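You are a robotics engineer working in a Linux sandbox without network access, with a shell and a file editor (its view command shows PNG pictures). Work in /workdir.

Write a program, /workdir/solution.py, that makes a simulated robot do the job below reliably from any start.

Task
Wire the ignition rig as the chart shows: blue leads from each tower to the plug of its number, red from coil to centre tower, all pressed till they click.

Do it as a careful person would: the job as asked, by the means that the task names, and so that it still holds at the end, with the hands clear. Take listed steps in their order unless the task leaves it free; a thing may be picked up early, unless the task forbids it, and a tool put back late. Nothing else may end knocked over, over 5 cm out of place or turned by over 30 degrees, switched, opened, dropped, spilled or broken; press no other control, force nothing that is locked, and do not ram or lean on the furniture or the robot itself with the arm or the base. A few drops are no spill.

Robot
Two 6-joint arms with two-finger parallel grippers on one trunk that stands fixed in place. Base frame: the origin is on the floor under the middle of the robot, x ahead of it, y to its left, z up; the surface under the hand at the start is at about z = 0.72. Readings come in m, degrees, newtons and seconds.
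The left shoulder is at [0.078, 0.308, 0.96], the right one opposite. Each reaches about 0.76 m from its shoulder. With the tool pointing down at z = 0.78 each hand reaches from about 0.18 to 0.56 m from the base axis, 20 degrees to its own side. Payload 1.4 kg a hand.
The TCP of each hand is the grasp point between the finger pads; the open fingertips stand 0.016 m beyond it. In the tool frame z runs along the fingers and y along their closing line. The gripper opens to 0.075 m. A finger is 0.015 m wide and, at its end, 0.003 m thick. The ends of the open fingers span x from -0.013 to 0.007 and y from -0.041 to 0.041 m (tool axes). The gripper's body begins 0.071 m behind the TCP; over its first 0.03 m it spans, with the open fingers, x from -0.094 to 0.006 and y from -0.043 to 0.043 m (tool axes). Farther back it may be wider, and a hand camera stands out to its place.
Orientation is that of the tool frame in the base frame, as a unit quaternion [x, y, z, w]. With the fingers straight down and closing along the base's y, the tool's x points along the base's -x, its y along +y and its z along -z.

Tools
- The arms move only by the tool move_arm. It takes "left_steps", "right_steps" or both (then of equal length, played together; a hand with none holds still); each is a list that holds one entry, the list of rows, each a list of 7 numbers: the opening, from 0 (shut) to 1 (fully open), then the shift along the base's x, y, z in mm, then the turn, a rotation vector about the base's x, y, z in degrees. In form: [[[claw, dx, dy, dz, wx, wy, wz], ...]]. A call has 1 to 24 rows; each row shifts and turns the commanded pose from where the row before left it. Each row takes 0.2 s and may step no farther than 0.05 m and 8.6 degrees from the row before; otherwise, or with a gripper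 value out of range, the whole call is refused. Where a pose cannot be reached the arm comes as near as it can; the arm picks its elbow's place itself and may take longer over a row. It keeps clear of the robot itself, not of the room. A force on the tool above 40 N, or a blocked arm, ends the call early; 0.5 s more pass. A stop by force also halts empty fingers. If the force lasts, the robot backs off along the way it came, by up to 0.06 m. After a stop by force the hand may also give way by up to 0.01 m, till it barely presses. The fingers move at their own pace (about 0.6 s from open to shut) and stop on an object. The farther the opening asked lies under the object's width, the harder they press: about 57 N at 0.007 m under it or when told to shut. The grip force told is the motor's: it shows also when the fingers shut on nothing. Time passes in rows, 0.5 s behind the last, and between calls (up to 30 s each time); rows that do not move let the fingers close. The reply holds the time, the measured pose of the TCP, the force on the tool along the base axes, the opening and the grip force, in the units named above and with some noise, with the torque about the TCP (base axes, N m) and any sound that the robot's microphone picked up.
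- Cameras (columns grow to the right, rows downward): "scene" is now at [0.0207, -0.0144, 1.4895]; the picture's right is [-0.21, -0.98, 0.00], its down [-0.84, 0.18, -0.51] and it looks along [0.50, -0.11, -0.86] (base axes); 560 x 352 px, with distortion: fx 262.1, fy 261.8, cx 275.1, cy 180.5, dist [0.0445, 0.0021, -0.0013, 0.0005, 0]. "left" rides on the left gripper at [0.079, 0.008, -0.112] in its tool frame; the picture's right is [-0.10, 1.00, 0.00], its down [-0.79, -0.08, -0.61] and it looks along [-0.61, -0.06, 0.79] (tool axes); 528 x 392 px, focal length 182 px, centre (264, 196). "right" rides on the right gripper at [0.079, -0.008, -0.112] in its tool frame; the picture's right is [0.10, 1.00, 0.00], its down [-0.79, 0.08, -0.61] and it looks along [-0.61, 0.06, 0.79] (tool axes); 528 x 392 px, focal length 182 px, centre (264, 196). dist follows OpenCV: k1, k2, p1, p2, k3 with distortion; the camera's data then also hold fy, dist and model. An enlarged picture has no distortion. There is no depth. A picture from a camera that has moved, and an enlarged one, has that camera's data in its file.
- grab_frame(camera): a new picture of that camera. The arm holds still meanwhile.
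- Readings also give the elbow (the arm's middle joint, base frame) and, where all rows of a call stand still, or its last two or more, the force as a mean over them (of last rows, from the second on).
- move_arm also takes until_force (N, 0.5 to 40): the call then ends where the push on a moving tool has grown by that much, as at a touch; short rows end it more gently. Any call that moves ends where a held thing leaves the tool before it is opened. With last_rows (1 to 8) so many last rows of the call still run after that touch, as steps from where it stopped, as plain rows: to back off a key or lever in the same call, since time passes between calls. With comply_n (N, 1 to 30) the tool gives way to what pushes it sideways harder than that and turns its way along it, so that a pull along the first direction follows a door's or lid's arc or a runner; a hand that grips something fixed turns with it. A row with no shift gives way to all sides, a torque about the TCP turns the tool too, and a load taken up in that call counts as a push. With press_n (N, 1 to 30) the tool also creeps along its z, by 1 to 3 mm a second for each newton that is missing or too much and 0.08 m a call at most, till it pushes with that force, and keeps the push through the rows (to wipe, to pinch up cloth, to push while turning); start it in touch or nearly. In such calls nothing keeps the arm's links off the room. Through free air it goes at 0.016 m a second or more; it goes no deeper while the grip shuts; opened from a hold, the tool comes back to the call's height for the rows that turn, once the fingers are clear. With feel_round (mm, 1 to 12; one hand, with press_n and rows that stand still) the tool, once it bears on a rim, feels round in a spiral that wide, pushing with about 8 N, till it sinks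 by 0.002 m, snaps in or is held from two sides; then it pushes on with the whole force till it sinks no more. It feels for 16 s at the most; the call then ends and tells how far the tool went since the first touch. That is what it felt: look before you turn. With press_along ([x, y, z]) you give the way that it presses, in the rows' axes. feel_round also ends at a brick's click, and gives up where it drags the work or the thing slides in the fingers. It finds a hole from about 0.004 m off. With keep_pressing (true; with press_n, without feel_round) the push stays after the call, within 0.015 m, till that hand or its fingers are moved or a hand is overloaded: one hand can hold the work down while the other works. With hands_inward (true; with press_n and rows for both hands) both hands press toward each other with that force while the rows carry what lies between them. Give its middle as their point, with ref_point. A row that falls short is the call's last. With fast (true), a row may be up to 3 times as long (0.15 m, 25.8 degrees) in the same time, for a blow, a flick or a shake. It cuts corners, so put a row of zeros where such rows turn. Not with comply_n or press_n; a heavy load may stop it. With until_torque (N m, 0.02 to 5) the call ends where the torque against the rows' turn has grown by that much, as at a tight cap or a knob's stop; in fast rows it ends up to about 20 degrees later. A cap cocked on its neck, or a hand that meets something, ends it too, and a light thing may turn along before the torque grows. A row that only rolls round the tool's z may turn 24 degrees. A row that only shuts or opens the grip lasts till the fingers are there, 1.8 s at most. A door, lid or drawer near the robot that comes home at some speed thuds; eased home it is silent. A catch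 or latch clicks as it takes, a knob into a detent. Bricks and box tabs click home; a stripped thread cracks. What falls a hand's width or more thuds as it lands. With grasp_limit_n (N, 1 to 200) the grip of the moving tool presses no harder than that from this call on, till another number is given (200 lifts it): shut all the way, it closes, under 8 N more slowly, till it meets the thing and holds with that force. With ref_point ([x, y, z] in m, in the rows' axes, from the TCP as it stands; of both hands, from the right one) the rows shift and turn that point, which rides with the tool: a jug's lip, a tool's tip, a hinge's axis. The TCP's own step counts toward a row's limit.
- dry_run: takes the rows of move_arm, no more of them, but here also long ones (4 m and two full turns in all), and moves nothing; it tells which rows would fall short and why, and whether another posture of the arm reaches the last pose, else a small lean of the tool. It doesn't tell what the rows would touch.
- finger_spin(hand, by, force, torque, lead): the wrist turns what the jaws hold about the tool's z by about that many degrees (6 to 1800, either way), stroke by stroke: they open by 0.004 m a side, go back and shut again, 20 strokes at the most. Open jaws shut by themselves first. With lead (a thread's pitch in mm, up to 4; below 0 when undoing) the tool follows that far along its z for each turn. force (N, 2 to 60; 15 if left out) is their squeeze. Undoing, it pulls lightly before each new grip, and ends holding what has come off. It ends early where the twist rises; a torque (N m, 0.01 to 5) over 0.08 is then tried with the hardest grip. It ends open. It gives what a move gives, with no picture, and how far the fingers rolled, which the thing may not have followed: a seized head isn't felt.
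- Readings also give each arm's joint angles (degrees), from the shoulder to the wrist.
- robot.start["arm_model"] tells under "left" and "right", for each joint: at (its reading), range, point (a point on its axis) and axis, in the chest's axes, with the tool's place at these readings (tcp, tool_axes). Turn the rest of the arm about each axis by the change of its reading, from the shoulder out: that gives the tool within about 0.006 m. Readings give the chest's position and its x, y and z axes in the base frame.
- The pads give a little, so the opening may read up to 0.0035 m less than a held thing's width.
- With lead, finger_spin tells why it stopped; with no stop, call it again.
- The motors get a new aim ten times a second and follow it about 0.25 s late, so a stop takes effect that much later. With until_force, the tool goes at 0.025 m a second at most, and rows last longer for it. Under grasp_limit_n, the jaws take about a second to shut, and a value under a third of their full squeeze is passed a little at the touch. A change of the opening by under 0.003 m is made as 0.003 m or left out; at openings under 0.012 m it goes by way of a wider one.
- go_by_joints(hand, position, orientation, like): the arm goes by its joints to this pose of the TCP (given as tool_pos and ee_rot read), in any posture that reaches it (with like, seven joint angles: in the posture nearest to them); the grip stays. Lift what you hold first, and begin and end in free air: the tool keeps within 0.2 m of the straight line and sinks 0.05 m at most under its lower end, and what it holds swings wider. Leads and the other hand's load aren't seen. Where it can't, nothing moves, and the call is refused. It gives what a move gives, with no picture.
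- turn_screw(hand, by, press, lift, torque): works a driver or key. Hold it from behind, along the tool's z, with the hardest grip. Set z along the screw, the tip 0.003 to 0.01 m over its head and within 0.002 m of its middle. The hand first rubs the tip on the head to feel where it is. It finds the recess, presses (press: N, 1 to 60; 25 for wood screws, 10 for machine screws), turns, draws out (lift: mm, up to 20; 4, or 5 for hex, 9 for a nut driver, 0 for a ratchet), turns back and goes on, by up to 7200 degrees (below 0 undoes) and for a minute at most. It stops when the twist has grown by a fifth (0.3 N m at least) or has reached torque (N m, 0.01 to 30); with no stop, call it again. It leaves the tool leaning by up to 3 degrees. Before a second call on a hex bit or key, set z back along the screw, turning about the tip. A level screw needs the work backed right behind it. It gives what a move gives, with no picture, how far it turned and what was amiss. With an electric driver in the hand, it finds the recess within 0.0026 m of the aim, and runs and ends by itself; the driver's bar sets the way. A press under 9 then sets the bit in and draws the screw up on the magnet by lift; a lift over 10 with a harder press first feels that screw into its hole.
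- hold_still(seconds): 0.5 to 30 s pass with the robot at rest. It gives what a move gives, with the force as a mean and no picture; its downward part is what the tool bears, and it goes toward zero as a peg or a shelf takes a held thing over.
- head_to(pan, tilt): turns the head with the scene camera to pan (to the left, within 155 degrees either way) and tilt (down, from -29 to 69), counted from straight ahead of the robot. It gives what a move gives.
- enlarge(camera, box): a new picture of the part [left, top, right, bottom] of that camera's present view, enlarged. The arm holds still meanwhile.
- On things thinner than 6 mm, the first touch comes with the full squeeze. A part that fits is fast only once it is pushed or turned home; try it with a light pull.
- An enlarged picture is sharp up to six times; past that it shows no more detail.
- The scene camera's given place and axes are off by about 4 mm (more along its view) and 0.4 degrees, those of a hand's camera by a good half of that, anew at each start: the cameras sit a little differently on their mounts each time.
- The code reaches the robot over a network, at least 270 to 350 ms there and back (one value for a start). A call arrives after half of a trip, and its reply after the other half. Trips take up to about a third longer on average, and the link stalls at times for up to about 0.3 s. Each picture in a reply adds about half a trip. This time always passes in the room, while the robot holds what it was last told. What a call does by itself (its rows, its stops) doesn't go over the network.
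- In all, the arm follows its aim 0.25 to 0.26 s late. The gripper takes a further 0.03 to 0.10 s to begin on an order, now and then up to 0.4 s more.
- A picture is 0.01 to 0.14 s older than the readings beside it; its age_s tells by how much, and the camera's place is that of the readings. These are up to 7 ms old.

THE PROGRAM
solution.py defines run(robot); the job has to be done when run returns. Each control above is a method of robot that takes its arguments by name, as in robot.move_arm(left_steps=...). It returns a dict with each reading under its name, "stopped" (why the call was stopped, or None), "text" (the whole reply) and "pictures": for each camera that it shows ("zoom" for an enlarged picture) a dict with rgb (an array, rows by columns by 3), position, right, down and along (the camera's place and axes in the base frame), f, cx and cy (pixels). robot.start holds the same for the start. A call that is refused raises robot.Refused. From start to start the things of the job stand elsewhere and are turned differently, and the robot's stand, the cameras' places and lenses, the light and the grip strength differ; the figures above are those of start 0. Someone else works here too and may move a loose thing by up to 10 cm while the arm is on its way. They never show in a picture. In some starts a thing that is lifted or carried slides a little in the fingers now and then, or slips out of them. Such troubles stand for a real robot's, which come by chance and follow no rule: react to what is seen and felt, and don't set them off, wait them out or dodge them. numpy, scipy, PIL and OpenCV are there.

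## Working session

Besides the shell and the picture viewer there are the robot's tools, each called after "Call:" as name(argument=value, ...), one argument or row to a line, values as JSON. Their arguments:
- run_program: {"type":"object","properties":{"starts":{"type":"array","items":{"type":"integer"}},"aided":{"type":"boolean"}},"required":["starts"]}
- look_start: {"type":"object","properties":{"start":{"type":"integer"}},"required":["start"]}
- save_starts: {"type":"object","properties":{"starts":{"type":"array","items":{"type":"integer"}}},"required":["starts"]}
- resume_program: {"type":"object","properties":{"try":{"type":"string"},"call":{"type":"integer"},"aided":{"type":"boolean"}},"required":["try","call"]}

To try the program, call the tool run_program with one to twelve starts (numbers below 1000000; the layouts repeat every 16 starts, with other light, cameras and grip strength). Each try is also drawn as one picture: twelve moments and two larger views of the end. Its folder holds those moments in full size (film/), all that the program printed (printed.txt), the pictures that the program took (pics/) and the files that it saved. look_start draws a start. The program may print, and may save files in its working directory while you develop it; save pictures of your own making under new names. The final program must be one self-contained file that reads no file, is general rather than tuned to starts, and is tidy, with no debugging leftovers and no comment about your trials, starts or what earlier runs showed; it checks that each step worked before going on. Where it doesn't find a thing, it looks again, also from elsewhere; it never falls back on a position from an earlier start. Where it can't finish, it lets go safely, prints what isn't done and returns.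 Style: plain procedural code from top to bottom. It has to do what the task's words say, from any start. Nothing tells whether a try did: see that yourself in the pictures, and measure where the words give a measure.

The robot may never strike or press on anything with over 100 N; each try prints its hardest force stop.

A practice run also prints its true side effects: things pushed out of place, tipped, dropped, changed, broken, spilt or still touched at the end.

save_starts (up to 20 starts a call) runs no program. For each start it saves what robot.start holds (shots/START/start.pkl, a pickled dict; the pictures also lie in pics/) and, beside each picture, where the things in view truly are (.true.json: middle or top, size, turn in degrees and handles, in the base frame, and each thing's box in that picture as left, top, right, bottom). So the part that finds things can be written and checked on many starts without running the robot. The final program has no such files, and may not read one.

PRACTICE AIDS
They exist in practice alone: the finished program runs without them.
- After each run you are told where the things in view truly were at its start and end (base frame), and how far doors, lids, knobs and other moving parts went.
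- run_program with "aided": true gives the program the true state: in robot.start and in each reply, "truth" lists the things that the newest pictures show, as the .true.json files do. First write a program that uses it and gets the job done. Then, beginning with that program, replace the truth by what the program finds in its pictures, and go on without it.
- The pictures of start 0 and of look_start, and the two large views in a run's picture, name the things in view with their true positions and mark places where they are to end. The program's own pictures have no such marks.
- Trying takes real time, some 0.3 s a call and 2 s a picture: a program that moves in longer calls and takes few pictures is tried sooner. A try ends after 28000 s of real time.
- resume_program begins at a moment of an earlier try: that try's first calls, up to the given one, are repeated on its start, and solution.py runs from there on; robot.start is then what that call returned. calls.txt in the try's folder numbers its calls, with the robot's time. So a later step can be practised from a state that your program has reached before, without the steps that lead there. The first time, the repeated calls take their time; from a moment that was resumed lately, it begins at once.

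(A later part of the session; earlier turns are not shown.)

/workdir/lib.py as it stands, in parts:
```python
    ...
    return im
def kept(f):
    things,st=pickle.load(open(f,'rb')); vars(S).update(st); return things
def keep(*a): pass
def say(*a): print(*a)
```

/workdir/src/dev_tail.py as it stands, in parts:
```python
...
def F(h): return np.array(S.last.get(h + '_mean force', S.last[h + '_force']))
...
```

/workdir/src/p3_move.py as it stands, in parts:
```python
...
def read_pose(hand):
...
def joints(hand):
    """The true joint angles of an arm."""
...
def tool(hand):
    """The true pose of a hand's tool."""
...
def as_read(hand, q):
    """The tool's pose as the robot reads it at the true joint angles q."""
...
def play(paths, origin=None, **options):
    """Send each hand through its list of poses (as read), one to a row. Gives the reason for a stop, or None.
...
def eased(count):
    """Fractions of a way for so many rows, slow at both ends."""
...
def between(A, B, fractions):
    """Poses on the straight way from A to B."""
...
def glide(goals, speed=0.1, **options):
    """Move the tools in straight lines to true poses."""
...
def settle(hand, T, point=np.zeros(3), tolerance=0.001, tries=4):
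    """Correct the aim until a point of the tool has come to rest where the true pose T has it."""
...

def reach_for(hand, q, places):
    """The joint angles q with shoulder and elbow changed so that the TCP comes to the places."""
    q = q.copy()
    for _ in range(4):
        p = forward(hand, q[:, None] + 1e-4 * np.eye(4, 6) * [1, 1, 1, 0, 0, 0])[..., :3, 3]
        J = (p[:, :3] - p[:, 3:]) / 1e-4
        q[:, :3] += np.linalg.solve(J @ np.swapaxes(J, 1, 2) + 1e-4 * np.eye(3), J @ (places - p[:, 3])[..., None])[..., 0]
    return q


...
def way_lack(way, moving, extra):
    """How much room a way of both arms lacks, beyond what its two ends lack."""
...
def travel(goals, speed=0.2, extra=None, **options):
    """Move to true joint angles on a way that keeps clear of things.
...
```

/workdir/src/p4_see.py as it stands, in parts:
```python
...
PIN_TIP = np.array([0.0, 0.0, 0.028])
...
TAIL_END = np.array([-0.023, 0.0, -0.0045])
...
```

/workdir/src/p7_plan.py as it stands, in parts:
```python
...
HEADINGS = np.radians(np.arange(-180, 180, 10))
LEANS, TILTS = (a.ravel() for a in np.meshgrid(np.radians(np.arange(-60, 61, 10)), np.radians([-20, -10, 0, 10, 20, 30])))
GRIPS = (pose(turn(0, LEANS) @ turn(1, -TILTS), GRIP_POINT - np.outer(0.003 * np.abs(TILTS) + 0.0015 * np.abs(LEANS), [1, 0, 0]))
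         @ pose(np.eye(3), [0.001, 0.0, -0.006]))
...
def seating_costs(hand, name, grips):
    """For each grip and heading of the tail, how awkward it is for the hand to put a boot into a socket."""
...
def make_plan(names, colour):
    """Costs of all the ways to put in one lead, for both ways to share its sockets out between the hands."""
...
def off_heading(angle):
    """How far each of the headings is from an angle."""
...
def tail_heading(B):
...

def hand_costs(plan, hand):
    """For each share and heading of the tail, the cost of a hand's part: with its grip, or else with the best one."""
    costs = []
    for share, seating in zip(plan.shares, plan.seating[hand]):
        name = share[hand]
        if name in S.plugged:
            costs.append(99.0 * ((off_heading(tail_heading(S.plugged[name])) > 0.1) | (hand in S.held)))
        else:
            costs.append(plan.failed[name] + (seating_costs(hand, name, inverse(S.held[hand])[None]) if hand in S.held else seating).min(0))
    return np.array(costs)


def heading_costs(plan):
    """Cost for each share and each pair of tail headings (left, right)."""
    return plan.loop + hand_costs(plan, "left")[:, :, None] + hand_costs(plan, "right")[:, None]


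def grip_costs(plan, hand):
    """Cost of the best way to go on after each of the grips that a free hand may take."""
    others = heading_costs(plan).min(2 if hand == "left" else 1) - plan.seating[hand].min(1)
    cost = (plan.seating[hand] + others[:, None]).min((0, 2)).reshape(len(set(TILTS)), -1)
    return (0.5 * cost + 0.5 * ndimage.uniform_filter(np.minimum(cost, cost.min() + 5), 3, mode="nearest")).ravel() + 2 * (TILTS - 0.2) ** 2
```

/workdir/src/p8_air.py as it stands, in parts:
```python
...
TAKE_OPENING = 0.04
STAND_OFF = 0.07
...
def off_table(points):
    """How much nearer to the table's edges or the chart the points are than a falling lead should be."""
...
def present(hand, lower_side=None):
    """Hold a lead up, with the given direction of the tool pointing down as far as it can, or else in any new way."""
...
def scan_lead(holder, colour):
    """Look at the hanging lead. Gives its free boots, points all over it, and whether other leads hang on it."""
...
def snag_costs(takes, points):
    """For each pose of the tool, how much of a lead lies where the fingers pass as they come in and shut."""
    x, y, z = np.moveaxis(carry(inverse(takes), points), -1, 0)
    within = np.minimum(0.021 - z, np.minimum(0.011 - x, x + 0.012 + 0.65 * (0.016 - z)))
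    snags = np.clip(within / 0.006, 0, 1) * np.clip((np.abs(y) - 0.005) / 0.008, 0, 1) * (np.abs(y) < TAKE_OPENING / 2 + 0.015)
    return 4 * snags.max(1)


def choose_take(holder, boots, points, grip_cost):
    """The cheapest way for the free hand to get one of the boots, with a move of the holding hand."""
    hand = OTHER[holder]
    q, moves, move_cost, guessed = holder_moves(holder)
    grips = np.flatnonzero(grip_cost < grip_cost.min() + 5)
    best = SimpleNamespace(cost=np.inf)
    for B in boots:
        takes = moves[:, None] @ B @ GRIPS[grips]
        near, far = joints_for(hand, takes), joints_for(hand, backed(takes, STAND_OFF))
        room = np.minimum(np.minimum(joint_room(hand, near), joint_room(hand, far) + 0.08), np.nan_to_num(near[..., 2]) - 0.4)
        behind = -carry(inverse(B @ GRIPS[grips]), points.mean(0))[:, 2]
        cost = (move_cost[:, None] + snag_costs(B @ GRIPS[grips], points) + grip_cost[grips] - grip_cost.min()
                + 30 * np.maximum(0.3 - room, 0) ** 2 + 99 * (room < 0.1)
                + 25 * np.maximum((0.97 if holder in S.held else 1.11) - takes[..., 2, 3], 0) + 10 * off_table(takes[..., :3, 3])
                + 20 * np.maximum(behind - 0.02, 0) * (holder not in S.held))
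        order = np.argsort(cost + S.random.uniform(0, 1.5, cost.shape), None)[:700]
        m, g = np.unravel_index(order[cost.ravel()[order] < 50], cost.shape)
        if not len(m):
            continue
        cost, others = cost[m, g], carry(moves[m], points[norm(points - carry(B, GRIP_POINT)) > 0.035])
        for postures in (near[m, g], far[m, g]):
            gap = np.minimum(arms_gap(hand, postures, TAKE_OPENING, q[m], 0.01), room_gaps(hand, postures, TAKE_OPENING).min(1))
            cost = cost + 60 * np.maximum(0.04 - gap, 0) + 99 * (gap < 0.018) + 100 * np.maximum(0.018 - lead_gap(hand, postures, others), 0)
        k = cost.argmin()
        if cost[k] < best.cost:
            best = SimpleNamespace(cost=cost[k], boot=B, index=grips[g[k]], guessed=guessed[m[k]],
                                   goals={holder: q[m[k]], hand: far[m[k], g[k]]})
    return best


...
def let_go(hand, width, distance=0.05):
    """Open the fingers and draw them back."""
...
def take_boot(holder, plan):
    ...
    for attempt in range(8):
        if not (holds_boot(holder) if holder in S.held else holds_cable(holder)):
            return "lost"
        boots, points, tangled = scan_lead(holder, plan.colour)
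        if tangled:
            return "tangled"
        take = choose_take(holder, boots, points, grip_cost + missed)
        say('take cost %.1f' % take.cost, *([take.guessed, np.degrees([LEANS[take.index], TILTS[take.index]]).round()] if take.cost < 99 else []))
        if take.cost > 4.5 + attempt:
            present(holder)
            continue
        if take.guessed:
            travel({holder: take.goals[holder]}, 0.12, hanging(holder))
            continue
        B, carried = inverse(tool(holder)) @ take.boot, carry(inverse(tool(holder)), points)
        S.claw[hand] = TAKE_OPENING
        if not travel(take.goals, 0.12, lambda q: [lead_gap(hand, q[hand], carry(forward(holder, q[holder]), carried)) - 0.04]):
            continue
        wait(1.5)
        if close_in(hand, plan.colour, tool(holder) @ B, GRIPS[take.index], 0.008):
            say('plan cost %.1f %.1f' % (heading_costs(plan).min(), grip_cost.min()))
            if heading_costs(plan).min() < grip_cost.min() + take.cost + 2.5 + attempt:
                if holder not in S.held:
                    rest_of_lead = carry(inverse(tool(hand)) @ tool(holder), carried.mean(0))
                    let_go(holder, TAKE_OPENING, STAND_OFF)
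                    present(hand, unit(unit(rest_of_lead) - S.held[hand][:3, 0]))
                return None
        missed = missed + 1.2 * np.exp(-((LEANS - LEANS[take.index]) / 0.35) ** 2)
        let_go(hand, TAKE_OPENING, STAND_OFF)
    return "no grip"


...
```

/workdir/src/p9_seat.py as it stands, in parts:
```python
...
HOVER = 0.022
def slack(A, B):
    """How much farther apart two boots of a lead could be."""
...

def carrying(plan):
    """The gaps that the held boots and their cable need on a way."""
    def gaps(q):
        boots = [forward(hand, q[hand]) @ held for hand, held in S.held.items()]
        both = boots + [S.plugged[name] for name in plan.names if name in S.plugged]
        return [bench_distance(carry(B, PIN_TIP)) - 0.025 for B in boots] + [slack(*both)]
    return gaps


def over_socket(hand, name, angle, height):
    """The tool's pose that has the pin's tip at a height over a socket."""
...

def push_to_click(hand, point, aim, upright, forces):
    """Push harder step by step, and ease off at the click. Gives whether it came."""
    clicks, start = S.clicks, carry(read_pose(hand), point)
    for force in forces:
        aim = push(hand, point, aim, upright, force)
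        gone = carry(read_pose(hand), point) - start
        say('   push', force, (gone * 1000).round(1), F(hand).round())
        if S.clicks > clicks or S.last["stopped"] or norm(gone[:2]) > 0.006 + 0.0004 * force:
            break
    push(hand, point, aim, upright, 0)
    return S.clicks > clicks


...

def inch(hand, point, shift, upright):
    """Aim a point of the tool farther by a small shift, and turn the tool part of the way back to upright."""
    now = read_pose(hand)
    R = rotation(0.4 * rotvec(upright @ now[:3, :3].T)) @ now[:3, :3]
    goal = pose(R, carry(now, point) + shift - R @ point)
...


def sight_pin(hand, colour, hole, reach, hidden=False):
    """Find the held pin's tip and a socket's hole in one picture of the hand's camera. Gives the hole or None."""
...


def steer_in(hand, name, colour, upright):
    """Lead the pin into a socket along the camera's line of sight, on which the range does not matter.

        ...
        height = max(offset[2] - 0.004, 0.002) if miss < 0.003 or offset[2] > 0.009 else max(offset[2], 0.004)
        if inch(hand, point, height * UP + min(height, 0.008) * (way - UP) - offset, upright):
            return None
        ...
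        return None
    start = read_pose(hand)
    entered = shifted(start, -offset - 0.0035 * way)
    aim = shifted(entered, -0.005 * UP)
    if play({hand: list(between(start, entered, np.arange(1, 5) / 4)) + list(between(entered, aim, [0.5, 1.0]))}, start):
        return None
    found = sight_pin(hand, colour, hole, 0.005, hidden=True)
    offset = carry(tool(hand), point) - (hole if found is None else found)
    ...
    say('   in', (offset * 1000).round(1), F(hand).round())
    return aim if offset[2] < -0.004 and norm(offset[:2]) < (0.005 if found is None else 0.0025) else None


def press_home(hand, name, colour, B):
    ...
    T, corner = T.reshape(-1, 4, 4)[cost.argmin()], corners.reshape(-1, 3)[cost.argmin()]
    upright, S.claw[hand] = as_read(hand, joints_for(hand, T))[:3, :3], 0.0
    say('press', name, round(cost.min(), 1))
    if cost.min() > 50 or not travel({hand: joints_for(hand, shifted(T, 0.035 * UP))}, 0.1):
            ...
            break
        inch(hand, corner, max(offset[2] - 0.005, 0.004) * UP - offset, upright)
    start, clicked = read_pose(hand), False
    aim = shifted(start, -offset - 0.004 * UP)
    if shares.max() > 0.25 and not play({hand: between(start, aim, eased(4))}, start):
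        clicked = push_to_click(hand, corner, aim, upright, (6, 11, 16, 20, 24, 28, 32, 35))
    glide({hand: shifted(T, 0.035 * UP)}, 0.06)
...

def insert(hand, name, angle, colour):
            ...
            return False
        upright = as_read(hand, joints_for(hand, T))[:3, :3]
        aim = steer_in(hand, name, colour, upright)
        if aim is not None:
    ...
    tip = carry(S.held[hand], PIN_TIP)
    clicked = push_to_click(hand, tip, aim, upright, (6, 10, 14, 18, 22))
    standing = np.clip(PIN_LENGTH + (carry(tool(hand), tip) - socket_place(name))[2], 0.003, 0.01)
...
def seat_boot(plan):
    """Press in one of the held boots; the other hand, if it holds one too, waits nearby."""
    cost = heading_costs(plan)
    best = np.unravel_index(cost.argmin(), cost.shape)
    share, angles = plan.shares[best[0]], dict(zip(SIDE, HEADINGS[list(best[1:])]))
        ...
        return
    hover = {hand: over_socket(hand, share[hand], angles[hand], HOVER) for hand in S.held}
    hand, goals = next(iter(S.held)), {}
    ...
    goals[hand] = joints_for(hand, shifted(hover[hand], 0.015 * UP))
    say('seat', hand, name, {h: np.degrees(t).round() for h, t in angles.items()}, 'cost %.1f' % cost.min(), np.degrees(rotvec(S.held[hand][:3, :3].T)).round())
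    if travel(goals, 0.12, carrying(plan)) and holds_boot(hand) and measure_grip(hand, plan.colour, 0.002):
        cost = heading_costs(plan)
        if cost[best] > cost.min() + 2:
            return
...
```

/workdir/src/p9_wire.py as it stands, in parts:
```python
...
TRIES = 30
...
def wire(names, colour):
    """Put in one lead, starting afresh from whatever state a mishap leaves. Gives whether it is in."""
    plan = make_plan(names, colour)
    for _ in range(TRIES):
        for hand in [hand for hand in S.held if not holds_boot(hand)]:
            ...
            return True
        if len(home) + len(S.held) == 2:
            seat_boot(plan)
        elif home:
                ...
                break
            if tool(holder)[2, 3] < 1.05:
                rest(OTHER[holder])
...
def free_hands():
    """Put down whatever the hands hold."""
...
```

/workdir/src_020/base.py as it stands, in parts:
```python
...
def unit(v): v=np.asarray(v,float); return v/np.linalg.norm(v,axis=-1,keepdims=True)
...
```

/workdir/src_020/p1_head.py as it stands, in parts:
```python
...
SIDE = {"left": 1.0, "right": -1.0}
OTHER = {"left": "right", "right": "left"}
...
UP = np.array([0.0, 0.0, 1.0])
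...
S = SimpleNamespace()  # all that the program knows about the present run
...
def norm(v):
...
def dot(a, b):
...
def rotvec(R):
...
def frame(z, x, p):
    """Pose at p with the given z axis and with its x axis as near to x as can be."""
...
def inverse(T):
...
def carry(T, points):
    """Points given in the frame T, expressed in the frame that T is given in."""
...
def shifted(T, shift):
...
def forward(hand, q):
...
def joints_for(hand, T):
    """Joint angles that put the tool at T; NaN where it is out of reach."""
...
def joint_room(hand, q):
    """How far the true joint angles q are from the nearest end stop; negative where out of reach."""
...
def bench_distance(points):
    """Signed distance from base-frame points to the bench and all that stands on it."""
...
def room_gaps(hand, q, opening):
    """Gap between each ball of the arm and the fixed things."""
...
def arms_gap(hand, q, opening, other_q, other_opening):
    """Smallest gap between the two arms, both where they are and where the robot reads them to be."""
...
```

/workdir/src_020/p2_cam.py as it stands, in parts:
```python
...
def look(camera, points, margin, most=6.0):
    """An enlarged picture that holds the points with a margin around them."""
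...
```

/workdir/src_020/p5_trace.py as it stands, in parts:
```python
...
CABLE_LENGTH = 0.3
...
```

View /workdir/v/a.png

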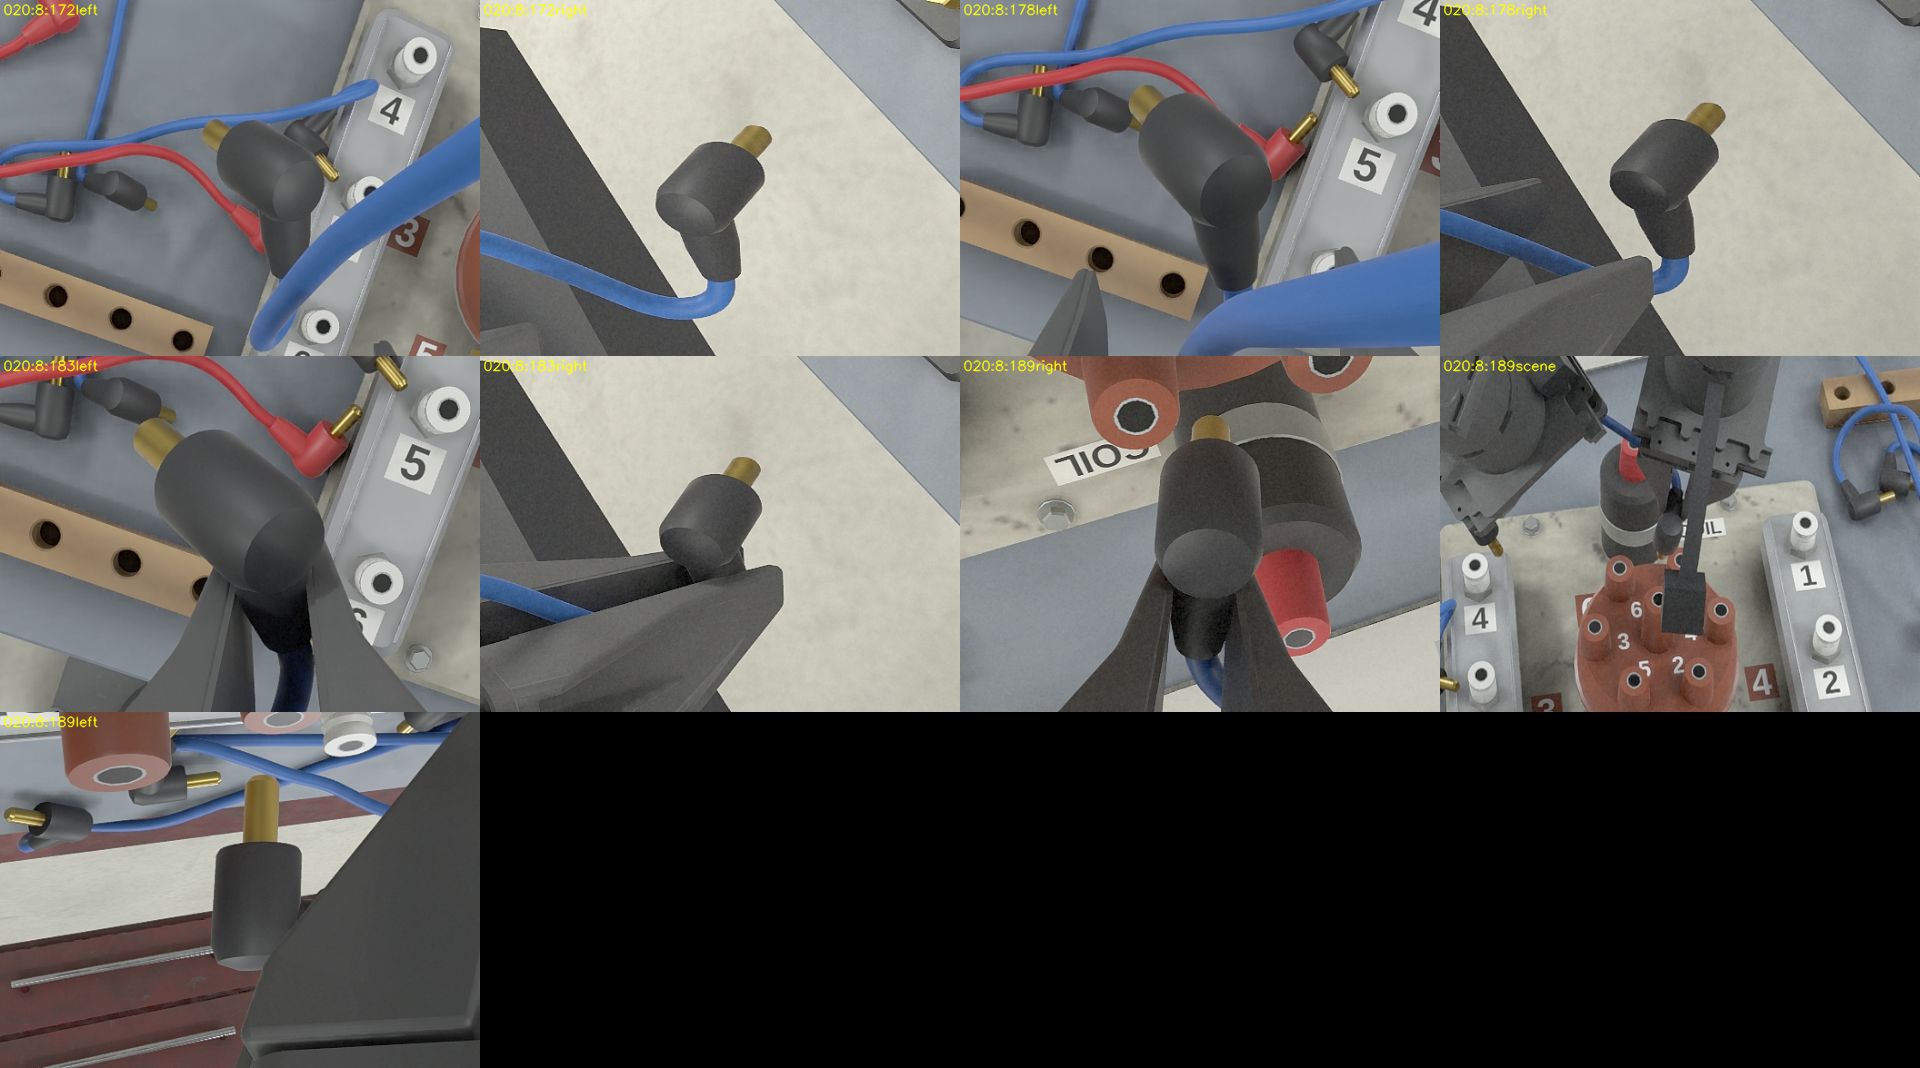

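```bash
cd /workdir
python3 - <<'E'
def sub(f,a,b):
    s=open(f).read(); assert s.count(a)==1,(f,a,s.count(a)); open(f,'w').write(s.replace(a,b))
f='src/p7_plan.py'
sub(f,'''LEANS, TILTS = (a.ravel() for a in np.meshgrid(np.radians(np.arange(-60, 61, 10)), np.radians([-20, -10, 0, 10, 20, 30])))
''','''LEANS, TILTS = (a.ravel() for a in np.meshgrid(np.radians(np.r_[-160:-60:20, -60:61:10, 80:181:20]), np.radians([-15, 0, 10, 20, 30])))
REGRIP_COST = 6.0
''')
sub(f,'''np.outer(0.003 * np.abs(TILTS) + 0.0015 * np.abs(LEANS), [1, 0, 0])''','''np.outer(0.003 * np.abs(TILTS) + 0.0017 * np.abs(np.sin(LEANS)), [1, 0, 0])''')
s=open(f).read()
a=s.index('def hand_costs')
s=s[:a]+'''def hand_costs(plan, hand):
    """For each share and heading of the tail, the cost of a hand's part: with the grip that it has, and with a new one."""
    costs = np.full((2, 2, len(HEADINGS)), 99.0)
    for k, share in enumerate(plan.shares):
        name = share[hand]
        if name in S.plugged:
            costs[0, k] *= (off_heading(tail_heading(S.plugged[name])) > 0.09) | (hand in S.held)
            continue
        if hand in S.held:
            costs[0, k] = plan.failed[name] + seating_costs(hand, name, inverse(S.held[hand])[None])[0]
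        again = REGRIP_COST * (hand in S.held) * (3 if any(name in S.plugged for name in plan.names) else 1)
        costs[1, k] = 0.5 * plan.failed[name] + plan.seating[hand][k].min(0) + again
    return costs


def heading_costs(plan):
    """Cost for each share and each pair of tail headings (left, right)."""
    return plan.loop + hand_costs(plan, "left").min(0)[:, :, None] + hand_costs(plan, "right").min(0)[:, None]


def best_seating(plan):
    """The cheapest way to go on: its cost, and for each hand the socket, the tail's heading and whether it must grip anew."""
    cost = heading_costs(plan)
    k, *ways = index = np.unravel_index(cost.argmin(), cost.shape)
    return SimpleNamespace(cost=cost.min(), index=index, sockets=plan.shares[k], angles=dict(zip(SIDE, HEADINGS[ways])),
                           anew=[hand for hand, way in zip(SIDE, ways) if hand in S.held and hand_costs(plan, hand)[:, k, way].argmin()])


def grip_costs(plan, hand):
    """For each of the grips that a free hand may take, how much more than the best one it costs to go on with."""
    others = heading_costs(plan).min(2 if hand == "left" else 1) - plan.seating[hand].min(1)
    cost = (plan.seating[hand] + others[:, None]).min((0, 2)).reshape(len(set(TILTS)), -1)
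    cost = np.minimum(cost - cost.min(), REGRIP_COST)
    cost = (0.5 * cost + 0.5 * ndimage.uniform_filter(cost, 3, mode="nearest")).ravel() + 2 * (TILTS - 0.2) ** 2
    return cost - cost.min()
'''
open(f,'w').write(s)

f='src/p8_air.py'
sub(f,'''    snags = np.clip(within / 0.006, 0, 1) * np.clip((np.abs(y) - 0.005) / 0.008, 0, 1) * (np.abs(y) < TAKE_OPENING / 2 + 0.015)
    return 4 * snags.max(1)''','''    aside = 4 * np.clip((np.abs(y) - 0.005) / 0.008, 0, 1)
    threaded = 12 * np.clip(-(z + 0.004) / 0.008, 0, 1) * np.clip((x + 0.022) / 0.02, 0, 1)
    return (np.clip(within / 0.006, 0, 1) * np.maximum(aside, threaded) * (np.abs(y) < TAKE_OPENING / 2 + 0.015)).max(1)''')
sub(f,'''    grips = np.flatnonzero(grip_cost < grip_cost.min() + 5)
    best = SimpleNamespace(cost=np.inf)
    for B in boots:
''','''    best = SimpleNamespace(cost=np.inf)
    for B in boots:
        first = grip_cost + snag_costs(B @ GRIPS, points)
        grips = np.argsort(first)[:70]
''')
sub(f,'''move_cost[:, None] + snag_costs(B @ GRIPS[grips], points) + grip_cost[grips] - grip_cost.min()
''','''move_cost[:, None] + first[grips]
''')
sub(f,'''        if take.cost > 4.5 + attempt:''','''        if take.cost > 7.5 + attempt:''')
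sub(f,'''            say('plan cost %.1f %.1f' % (heading_costs(plan).min(), grip_cost.min()))
            if heading_costs(plan).min() < grip_cost.min() + take.cost + 2.5 + attempt:
                if holder not in S.held:
                    rest_of_lead = carry(inverse(tool(hand)) @ tool(holder), carried.mean(0))
                    let_go(holder, TAKE_OPENING, STAND_OFF)
                    present(hand, unit(unit(rest_of_lead) - S.held[hand][:3, 0]))
                return None
''','''            say('plan cost %.1f' % heading_costs(plan).min())
            if holder not in S.held:
                rest_of_lead = carry(inverse(tool(hand)) @ tool(holder), carried.mean(0))
                let_go(holder, TAKE_OPENING, STAND_OFF)
                present(hand, unit(unit(rest_of_lead) - S.held[hand][:3, 0]))
            return None
''')

f='src/p9_seat.py'
sub(f,'''def carrying(plan):''','''def winding(T, toward):
    """By what angle a cable from the fingers toward a point misses the hand's body and the boot that they hold."""
    way = unit(((toward - T[..., :3, 3])[..., None, :] @ T[..., :3, :3])[..., 0, :])
    angles = np.radians(np.arange(50, 226, 12))
    return np.arccos((way[..., :1] * np.sin(angles) + way[..., 2:] * np.cos(angles)).max(-1).clip(-1, 1))


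def carrying(plan):''')
sub(f,'''        boots = [forward(hand, q[hand]) @ held for hand, held in S.held.items()]
        both = boots + [S.plugged[name] for name in plan.names if name in S.plugged]
        return [bench_distance(carry(B, PIN_TIP)) - 0.025 for B in boots] + [slack(*both)]
    return gaps

''','''        tools = [forward(hand, q[hand]) for hand in S.held]
        boots = [T @ held for T, held in zip(tools, S.held.values())]
        both = boots + [S.plugged[name] for name in plan.names if name in S.plugged]
        return ([bench_distance(carry(B, PIN_TIP)) - 0.025 for B in boots] + [slack(*both)]
                + [0.02 * (winding(T, carry(B, TAIL_END - [0.03, 0, 0])) - 0.7) for T, B in zip(tools, both[::-1])])
    return gaps


def span():
    return norm(np.subtract(*[carry(tool(hand) @ held, TAIL_END) for hand, held in S.held.items()]))


def stretch(plan):
    """Pull the lead straight between the hands, which takes its hooks out. Gives whether it came to its full length."""
    count, seating = 500, best_seating(plan)
    lines = unit(S.random.normal(0, 0.6, (count, 1, 3)) + [0, 1, 0] + 0.5 * unit(tool("left")[:3, 3] - tool("right")[:3, 3]))
    middles = [0.42, 0.0, 1.02] + S.random.normal(size=(count, 1, 3)) * [0.06, 0.08, 0.06]
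    total, ends = 10 * off_table(middles[:, 0]), []
    for hand, s in SIDE.items():
        bent = S.random.normal(0, 0.17, (count, 40, 3))
        outward = unit(s * lines + bent)
        B = frame(np.cross(outward, S.random.normal(size=bent.shape)), outward, middles + s * lines * (CABLE_LENGTH / 2 - 0.007))
        T = B @ inverse(S.held[hand])
        q, later = joints_for(hand, T), joints_for(hand, over_socket(hand, seating.sockets[hand], seating.angles[hand], HOVER))
        room = np.minimum(joint_room(hand, q), joint_room(hand, joints_for(hand, shifted(T, 0.045 * s * lines))))
        cost = (norm(np.nan_to_num(q - joints(hand))) + 0.6 * (hand not in seating.anew) * norm(np.nan_to_num(q - later))
                + 4 * norm(outward - s * lines) ** 2 + 25 * np.maximum(0.2 - np.minimum(room, np.nan_to_num(q[..., 2]) - 0.35), 0)
                + 40 * np.maximum(0.93 - T[..., 2, 3], 0))
        total = total + cost.min(1)
        ends.append(q[np.arange(count), cost.argmin(1)])
    start, ends, lines = np.array([joints(hand) for hand in SIDE]), np.nan_to_num(np.stack(ends, 1)), lines[:, 0]
    gap = np.min([arms_gap("left", ends[:, 0], 0.01, ends[:, 1], 0.01)] + [room_gaps(hand, ends[:, k], 0.01).min(1) for k, hand in enumerate(SIDE)], 0)
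    total = total + 100 * np.maximum(0.05 - gap, 0)
    order = np.argsort(total)[:25]
    order = order[np.argsort([total[k] + 120 * way_lack([start, ends[k]], SIDE, carrying(plan)) for k in order])]
    for k in order[:3]:
        if travel(dict(zip(SIDE, ends[k])), 0.12, carrying(plan)):
            poses = {hand: forward(hand, q) for hand, q in zip(SIDE, ends[k])}
            say('stretch %.1f' % total[k], lines[k].round(1), round(span(), 3))
            for step in range(12):
                play({hand: [shifted(read_pose(hand), 0.005 * s * lines[k] * t) for t in (0.5, 1)] for hand, s in SIDE.items()})
                say('   span', round(span(), 4), [round(dot(F(h), lines[k]), 1) for h in SIDE])
                if dot(F('right') - F('left'), lines[k]) > 22: break
            keep('air', [look('scene', middles[k, 0] + np.outer([-1, 1], lines[k]) * 0.2, 0.04)])
            length = span()
            for _ in range(2): glide(poses, 0.06)
            return length > CABLE_LENGTH - 0.03
    return True

''')
s=open(f).read()
a=s.index('def inch('); b=s.index('def sight_pin')
s=s[:a]+'''def inched(hand, point, shifts):
    """Poses (as read) that shift a point of the tool by shoulder and elbow alone, as the soft wrist sticks in small moves."""
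    now = read_pose(hand)
    q = np.tile(np.nan_to_num(joints_for(hand, now)), (len(shifts), 1))
    return forward(hand, reach_for(hand, q, carry(now, point) + shifts, point))


def inch(hand, point, shift):
    return play({hand: inched(hand, point, np.outer(eased(1 + int(norm(shift) / 0.005)), shift))})


'''+s[b:]
s=s.replace("def steer_in(hand, name, colour, upright):","def steer_in(hand, name, colour):").replace("(way - UP) - offset, upright):","(way - UP) - offset):")
s=s.replace('''    start = read_pose(hand)
    entered = shifted(start, -offset - 0.0035 * way)
    aim = shifted(entered, -0.005 * UP)
    if play({hand: list(between(start, entered, np.arange(1, 5) / 4)) + list(between(entered, aim, [0.5, 1.0]))}, start):
        return None
''','''    path = inched(hand, point, np.outer([0.25, 0.5, 0.75, 1, 1, 1], -offset - 0.0035 * way) - np.outer([0, 0, 0, 0, 0.0025, 0.005], UP))
    if play({hand: path}):
        return None
''').replace("    return aim if offset[2] < -0.004","    return path[-1] if offset[2] < -0.004")
s=s.replace("* UP - offset, upright)\n    start, clicked = read_pose(hand), False\n    aim = shifted(start, -offset - 0.004 * UP)\n    if shares.max() > 0.25 and not play({hand: between(start, aim, eased(4))}, start):\n        clicked = push_to_click(hand, corner, aim, upright,",
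"* UP - offset)\n    path, clicked = inched(hand, corner, np.outer(eased(4), -offset - 0.004 * UP)), False\n    if shares.max() > 0.25 and not play({hand: path}):\n        clicked = push_to_click(hand, corner, path[-1],")
s=s.replace("    upright, S.claw[hand] = as_read(hand, joints_for(hand, T))[:3, :3], 0.0\n","    S.claw[hand] = 0.0\n")
s=s.replace('''def push_to_click(hand, point, aim, upright, forces):''','''def push_to_click(hand, point, aim, forces):''')
s=s.replace('''    clicks, start = S.clicks, carry(read_pose(hand), point)
''','''    clicks, start, upright = S.clicks, carry(read_pose(hand), point), read_pose(hand)[:3, :3]
''')
s=s.replace('''        upright = as_read(hand, joints_for(hand, T))[:3, :3]
        aim = steer_in(hand, name, colour, upright)''','''        settle(hand, T, carry(S.held[hand], PIN_TIP), 0.005, 2)
        say('   hover', np.degrees(rotvec(tool(hand)[:3, :3] @ T[:3, :3].T)).round(1), F(hand).round())
        aim = steer_in(hand, name, colour)''').replace("push_to_click(hand, tip, aim, upright, (","push_to_click(hand, tip, aim, (")
a=s.index('    cost = heading_costs(plan)\n    best = np.unravel'); b=s.index('    hover = {hand: over_socket')
s=s[:a]+'''    best = best_seating(plan)
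    share, angles = best.sockets, best.angles
    if best.anew:
        say('regrip', best.anew)
        plan.failed[share[best.anew[0]]] *= 0.5
        let_go(best.anew[0], TAKE_OPENING, STAND_OFF)
        return
'''+s[b:]
s=s.replace("'cost %.1f' % cost.min(), np.degrees(rotvec(S.held","'cost %.1f' % best.cost, np.degrees(rotvec(S.held").replace("if cost[best] > cost.min() + 2:","if cost[best.index] > cost.min() + 2 or hand in best_seating(plan).anew:")
open(f,'w').write(s)

f='src/p3_move.py'
sub(f,'''def reach_for(hand, q, places):
    """The joint angles q with shoulder and elbow changed so that the TCP comes to the places."""''','''def reach_for(hand, q, places, point=np.zeros(3)):
    """The joint angles q with shoulder and elbow changed so that a point of the tool comes to the places."""''')
sub(f,'''p = forward(hand, q[:, None] + 1e-4 * np.eye(4, 6) * [1, 1, 1, 0, 0, 0])[..., :3, 3]''','''p = carry(forward(hand, q[:, None] + 1e-4 * np.eye(4, 6) * [1, 1, 1, 0, 0, 0]), point)''')

f='src/p9_wire.py'
sub(f,'''    plan = make_plan(names, colour)
    for _ in range(TRIES):''','''    plan, straight = make_plan(names, colour), False
    for _ in range(TRIES):''')
sub(f,'''        if len(home) + len(S.held) == 2:
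            seat_boot(plan)''','''        straight = straight and len(home) + len(S.held) == 2
        if len(S.held) == 2 and not straight:
            straight = stretch(plan)
            if not straight:
                free_hands()
        elif len(home) + len(S.held) == 2:
            seat_boot(plan)''')
sub(f,'''            if tool(holder)[2, 3] < 1.05:''','''            if tool(holder)[2, 3] < 1.15:''')
E
cat > t41.py <<'E'
from lib import *
for f in sorted(glob.glob('runs/020_start*/keep*air.pkl')):
    V,holder,colour=kept(f)
    if len(V)<3: continue
    def views_of_lead(*a): return V
    g=scan_lead.__globals__; g['views_of_lead']=views_of_lead; g['say']=lambda *a:0
    boots,points,tangled=scan_lead(holder,colour)
    plan=make_plan(('tower 4','plug 4'),colour); gc=grip_costs(plan,OTHER[holder])
    t=choose_take(holder,boots,points,gc)
    print(f[9:26],holder,holder in S.held,len(boots),tangled,'cost %.1f'%t.cost,*([t.guessed,np.degrees([LEANS[t.index],TILTS[t.index]]).round(),'grip %.1f snag %.1f'%(gc[t.index],snag_costs(t.boot@GRIPS,points)[t.index]),'least snag',[round((snag_costs(B@GRIPS,points)+gc).min(),1) for B in boots]] if t.cost<99 else []))
E
sed -i 's/^def kept(f):/def F(h): return np.array(S.last[h+"_force"])\ndef kept(f):/' lib.py; time python3 t41.py
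```

```text
start0/keep_0086_ left False 1 False cost 7.5 False [-60. -15.] grip 1.9 snag 4.0 least snag [np.float64(0.0)]
start0/keep_0118_ left False 1 False cost 7.3 False [-60. -15.] grip 1.9 snag 4.0 least snag [np.float64(0.1)]
start0/keep_0147_ left False 1 False cost 7.3 False [-60. -15.] grip 1.9 snag 4.0 least snag [np.float64(1.5)]
start0/keep_0177_ left False 1 False cost 9.1 False [-80. -15.] grip 3.6 snag 4.0 least snag [np.float64(7.2)]
start0/keep_0186_ left False 1 False cost 0.0 False [ 0. 20.] grip 0.0 snag 0.0 least snag [np.float64(0.0)]
start0/keep_0215_ right True 1 False cost 6.7 False [60. 10.] grip 1.2 snag 4.0 least snag [np.float64(5.2)]
start0/keep_0245_ right True 1 False cost 8.3 False [ 80. -15.] grip 3.5 snag 4.0 least snag [np.float64(5.6)]
start0/keep_0272_ right True 1 False cost 6.9 False [60.  0.] grip 1.4 snag 4.0 least snag [np.float64(5.2)]
start0/keep_0300_ right True 1 False cost 6.6 False [60. 10.] grip 1.2 snag 4.0 least snag [np.float64(5.2)]
start1/keep_0083_ left False 2 False cost 7.1 False [-160.   10.] grip 5.9 snag 0.2 least snag [np.float64(0.3), np.float64(5.0)]
start1/keep_0092_ left False 2 False cost 0.1 False [ 0. 20.] grip 0.0 snag 0.0 least snag [np.float64(0.0), np.float64(0.3)]
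start1/keep_0121_ right True 1 False cost 1.9 False [ 50. -15.] grip 1.4 snag 0.0 least snag [np.float64(0.1)]
start3/keep_0113_ right False 1 False cost 206.1
start3/keep_0122_ right False 0 False cost inf
start3/keep_0131_ right False 1 False cost 207.8
start3/keep_0140_ right False 2 False cost 3.1 True [20. 10.] grip 0.2 snag 0.4 least snag [np.float64(0.0), np.float64(2.8)]
start3/keep_0170_ left True 1 False cost 5.5 False [-60.   0.] grip 1.5 snag 1.8 least snag [np.float64(1.0)]
start3/keep_0195_ left True 1 False cost 4.1 True [30. 30.] grip 0.5 snag 0.1 least snag [np.float64(0.5)]
start3/keep_0203_ left True 0 False cost inf
start3/keep_0211_ left True 0 False cost inf
start3/keep_0220_ left True 1 False cost 5.4 True [30. 30.] grip 0.5 snag 0.6 least snag [np.float64(0.1)]
start4/keep_0077_ left False 2 False cost 5.8 False [180.   0.] grip 5.8 snag 0.0 least snag [np.float64(0.6), np.float64(5.7)]
start4/keep_0110_ right True 1 False cost 2.7 False [ 50. -15.] grip 2.3 snag 0.0 least snag [np.float64(0.0)]
start4/keep_0141_ right True 1 False cost 2.1 False [ 40. -15.] grip 1.8 snag 0.0 least snag [np.float64(0.0)]
start6/keep_0083_ left False 2 False cost 2.7 False [-60.  20.] grip 1.6 snag 0.3 least snag [np.float64(0.0), np.float64(0.0)]
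start6/keep_0114_ left False 1 False cost 5.8 False [-80.  30.] grip 4.1 snag 0.0 least snag [np.float64(0.0)]
start6/keep_0123_ left False 2 False cost 1.6 False [-30.   0.] grip 0.6 snag 0.0 least snag [np.float64(0.0), np.float64(0.0)]
start6/keep_0151_ right True 1 False cost 5.9 False [100.   0.] grip 5.3 snag 0.0 least snag [np.float64(0.4)]
start6/keep_0160_ right True 1 False cost 0.5 False [40.  0.] grip 0.4 snag 0.0 least snag [np.float64(0.0)]
start6/keep_0193_ right True 1 False cost 3.2 False [-40.  10.] grip 0.8 snag 1.3 least snag [np.float64(1.1)]
start8/keep_0074_ left False 2 True cost 6.7 True [-50.  30.] grip 1.0 snag 0.2 least snag [np.float64(1.9), np.float64(0.0)]
start8/keep_0108_ left False 2 False cost 6.2 True [-20.  30.] grip 0.3 snag 0.0 least snag [np.float64(5.8), np.float64(0.0)]
start8/keep_0117_ left False 0 False cost inf
start8/keep_0126_ left False 1 False cost 5.4 True [10. 20.] grip 0.1 snag 0.0 least snag [np.float64(0.0)]
start8/keep_0133_ left False 1 False cost 2.2 False [ 0. 20.] grip 0.0 snag 0.0 least snag [np.float64(0.0)]
start8/keep_0158_ right True 1 False cost 7.0 False [ 80. -15.] grip 3.8 snag 0.6 least snag [np.float64(3.5)]
start8/keep_0167_ right True 1 False cost 6.2 False [80.  0.] grip 3.5 snag 1.0 least snag [np.float64(4.4)]
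real	4m9.541s
user	5m23.379s
sys	0m2.164s
```

```bash
cd /workdir && wc -l src/*.py && cat mk.sh lg.sh
```

```text
    80 src/base.py
    56 src/dev_tail.py
    15 src/e1.py
    19 src/e10.py
    33 src/e11.py
    11 src/e12.py
    21 src/e13.py
     1 src/e14.py
    31 src/e2.py
    22 src/e3.py
    35 src/e4.py
    33 src/e5.py
    15 src/e6.py
    22 src/e7.py
    51 src/e8.py
    39 src/e9.py
   274 src/p1_head.py
   296 src/p2_cam.py
   235 src/p3_move.py
   200 src/p4_see.py
   215 src/p5_trace.py
   131 src/p6_pick.py
   137 src/p7_plan.py
   323 src/p8_air.py
   313 src/p9_seat.py
   153 src/p9_wire.py
  2761 total
#!/bin/bash
cd /workdir; cat "$@" > solution.py
#!/bin/bash
D='   boot |checkpoint|   follow|   grip|heard|first touch'
grep -v -E "${3:-$D}" /workdir/runs/$1_start$2/log.txt | sed -E 's/ cpu[0-9]*\]/]/; s/ +/ /g; s/np.float64\(([^)]*)\)/\1/g; s/stopped in row [0-9]+ \([a-z]+ hand\)//; s/; the commanded pose.*//' | tr -d "'" | cut -c1-130
```

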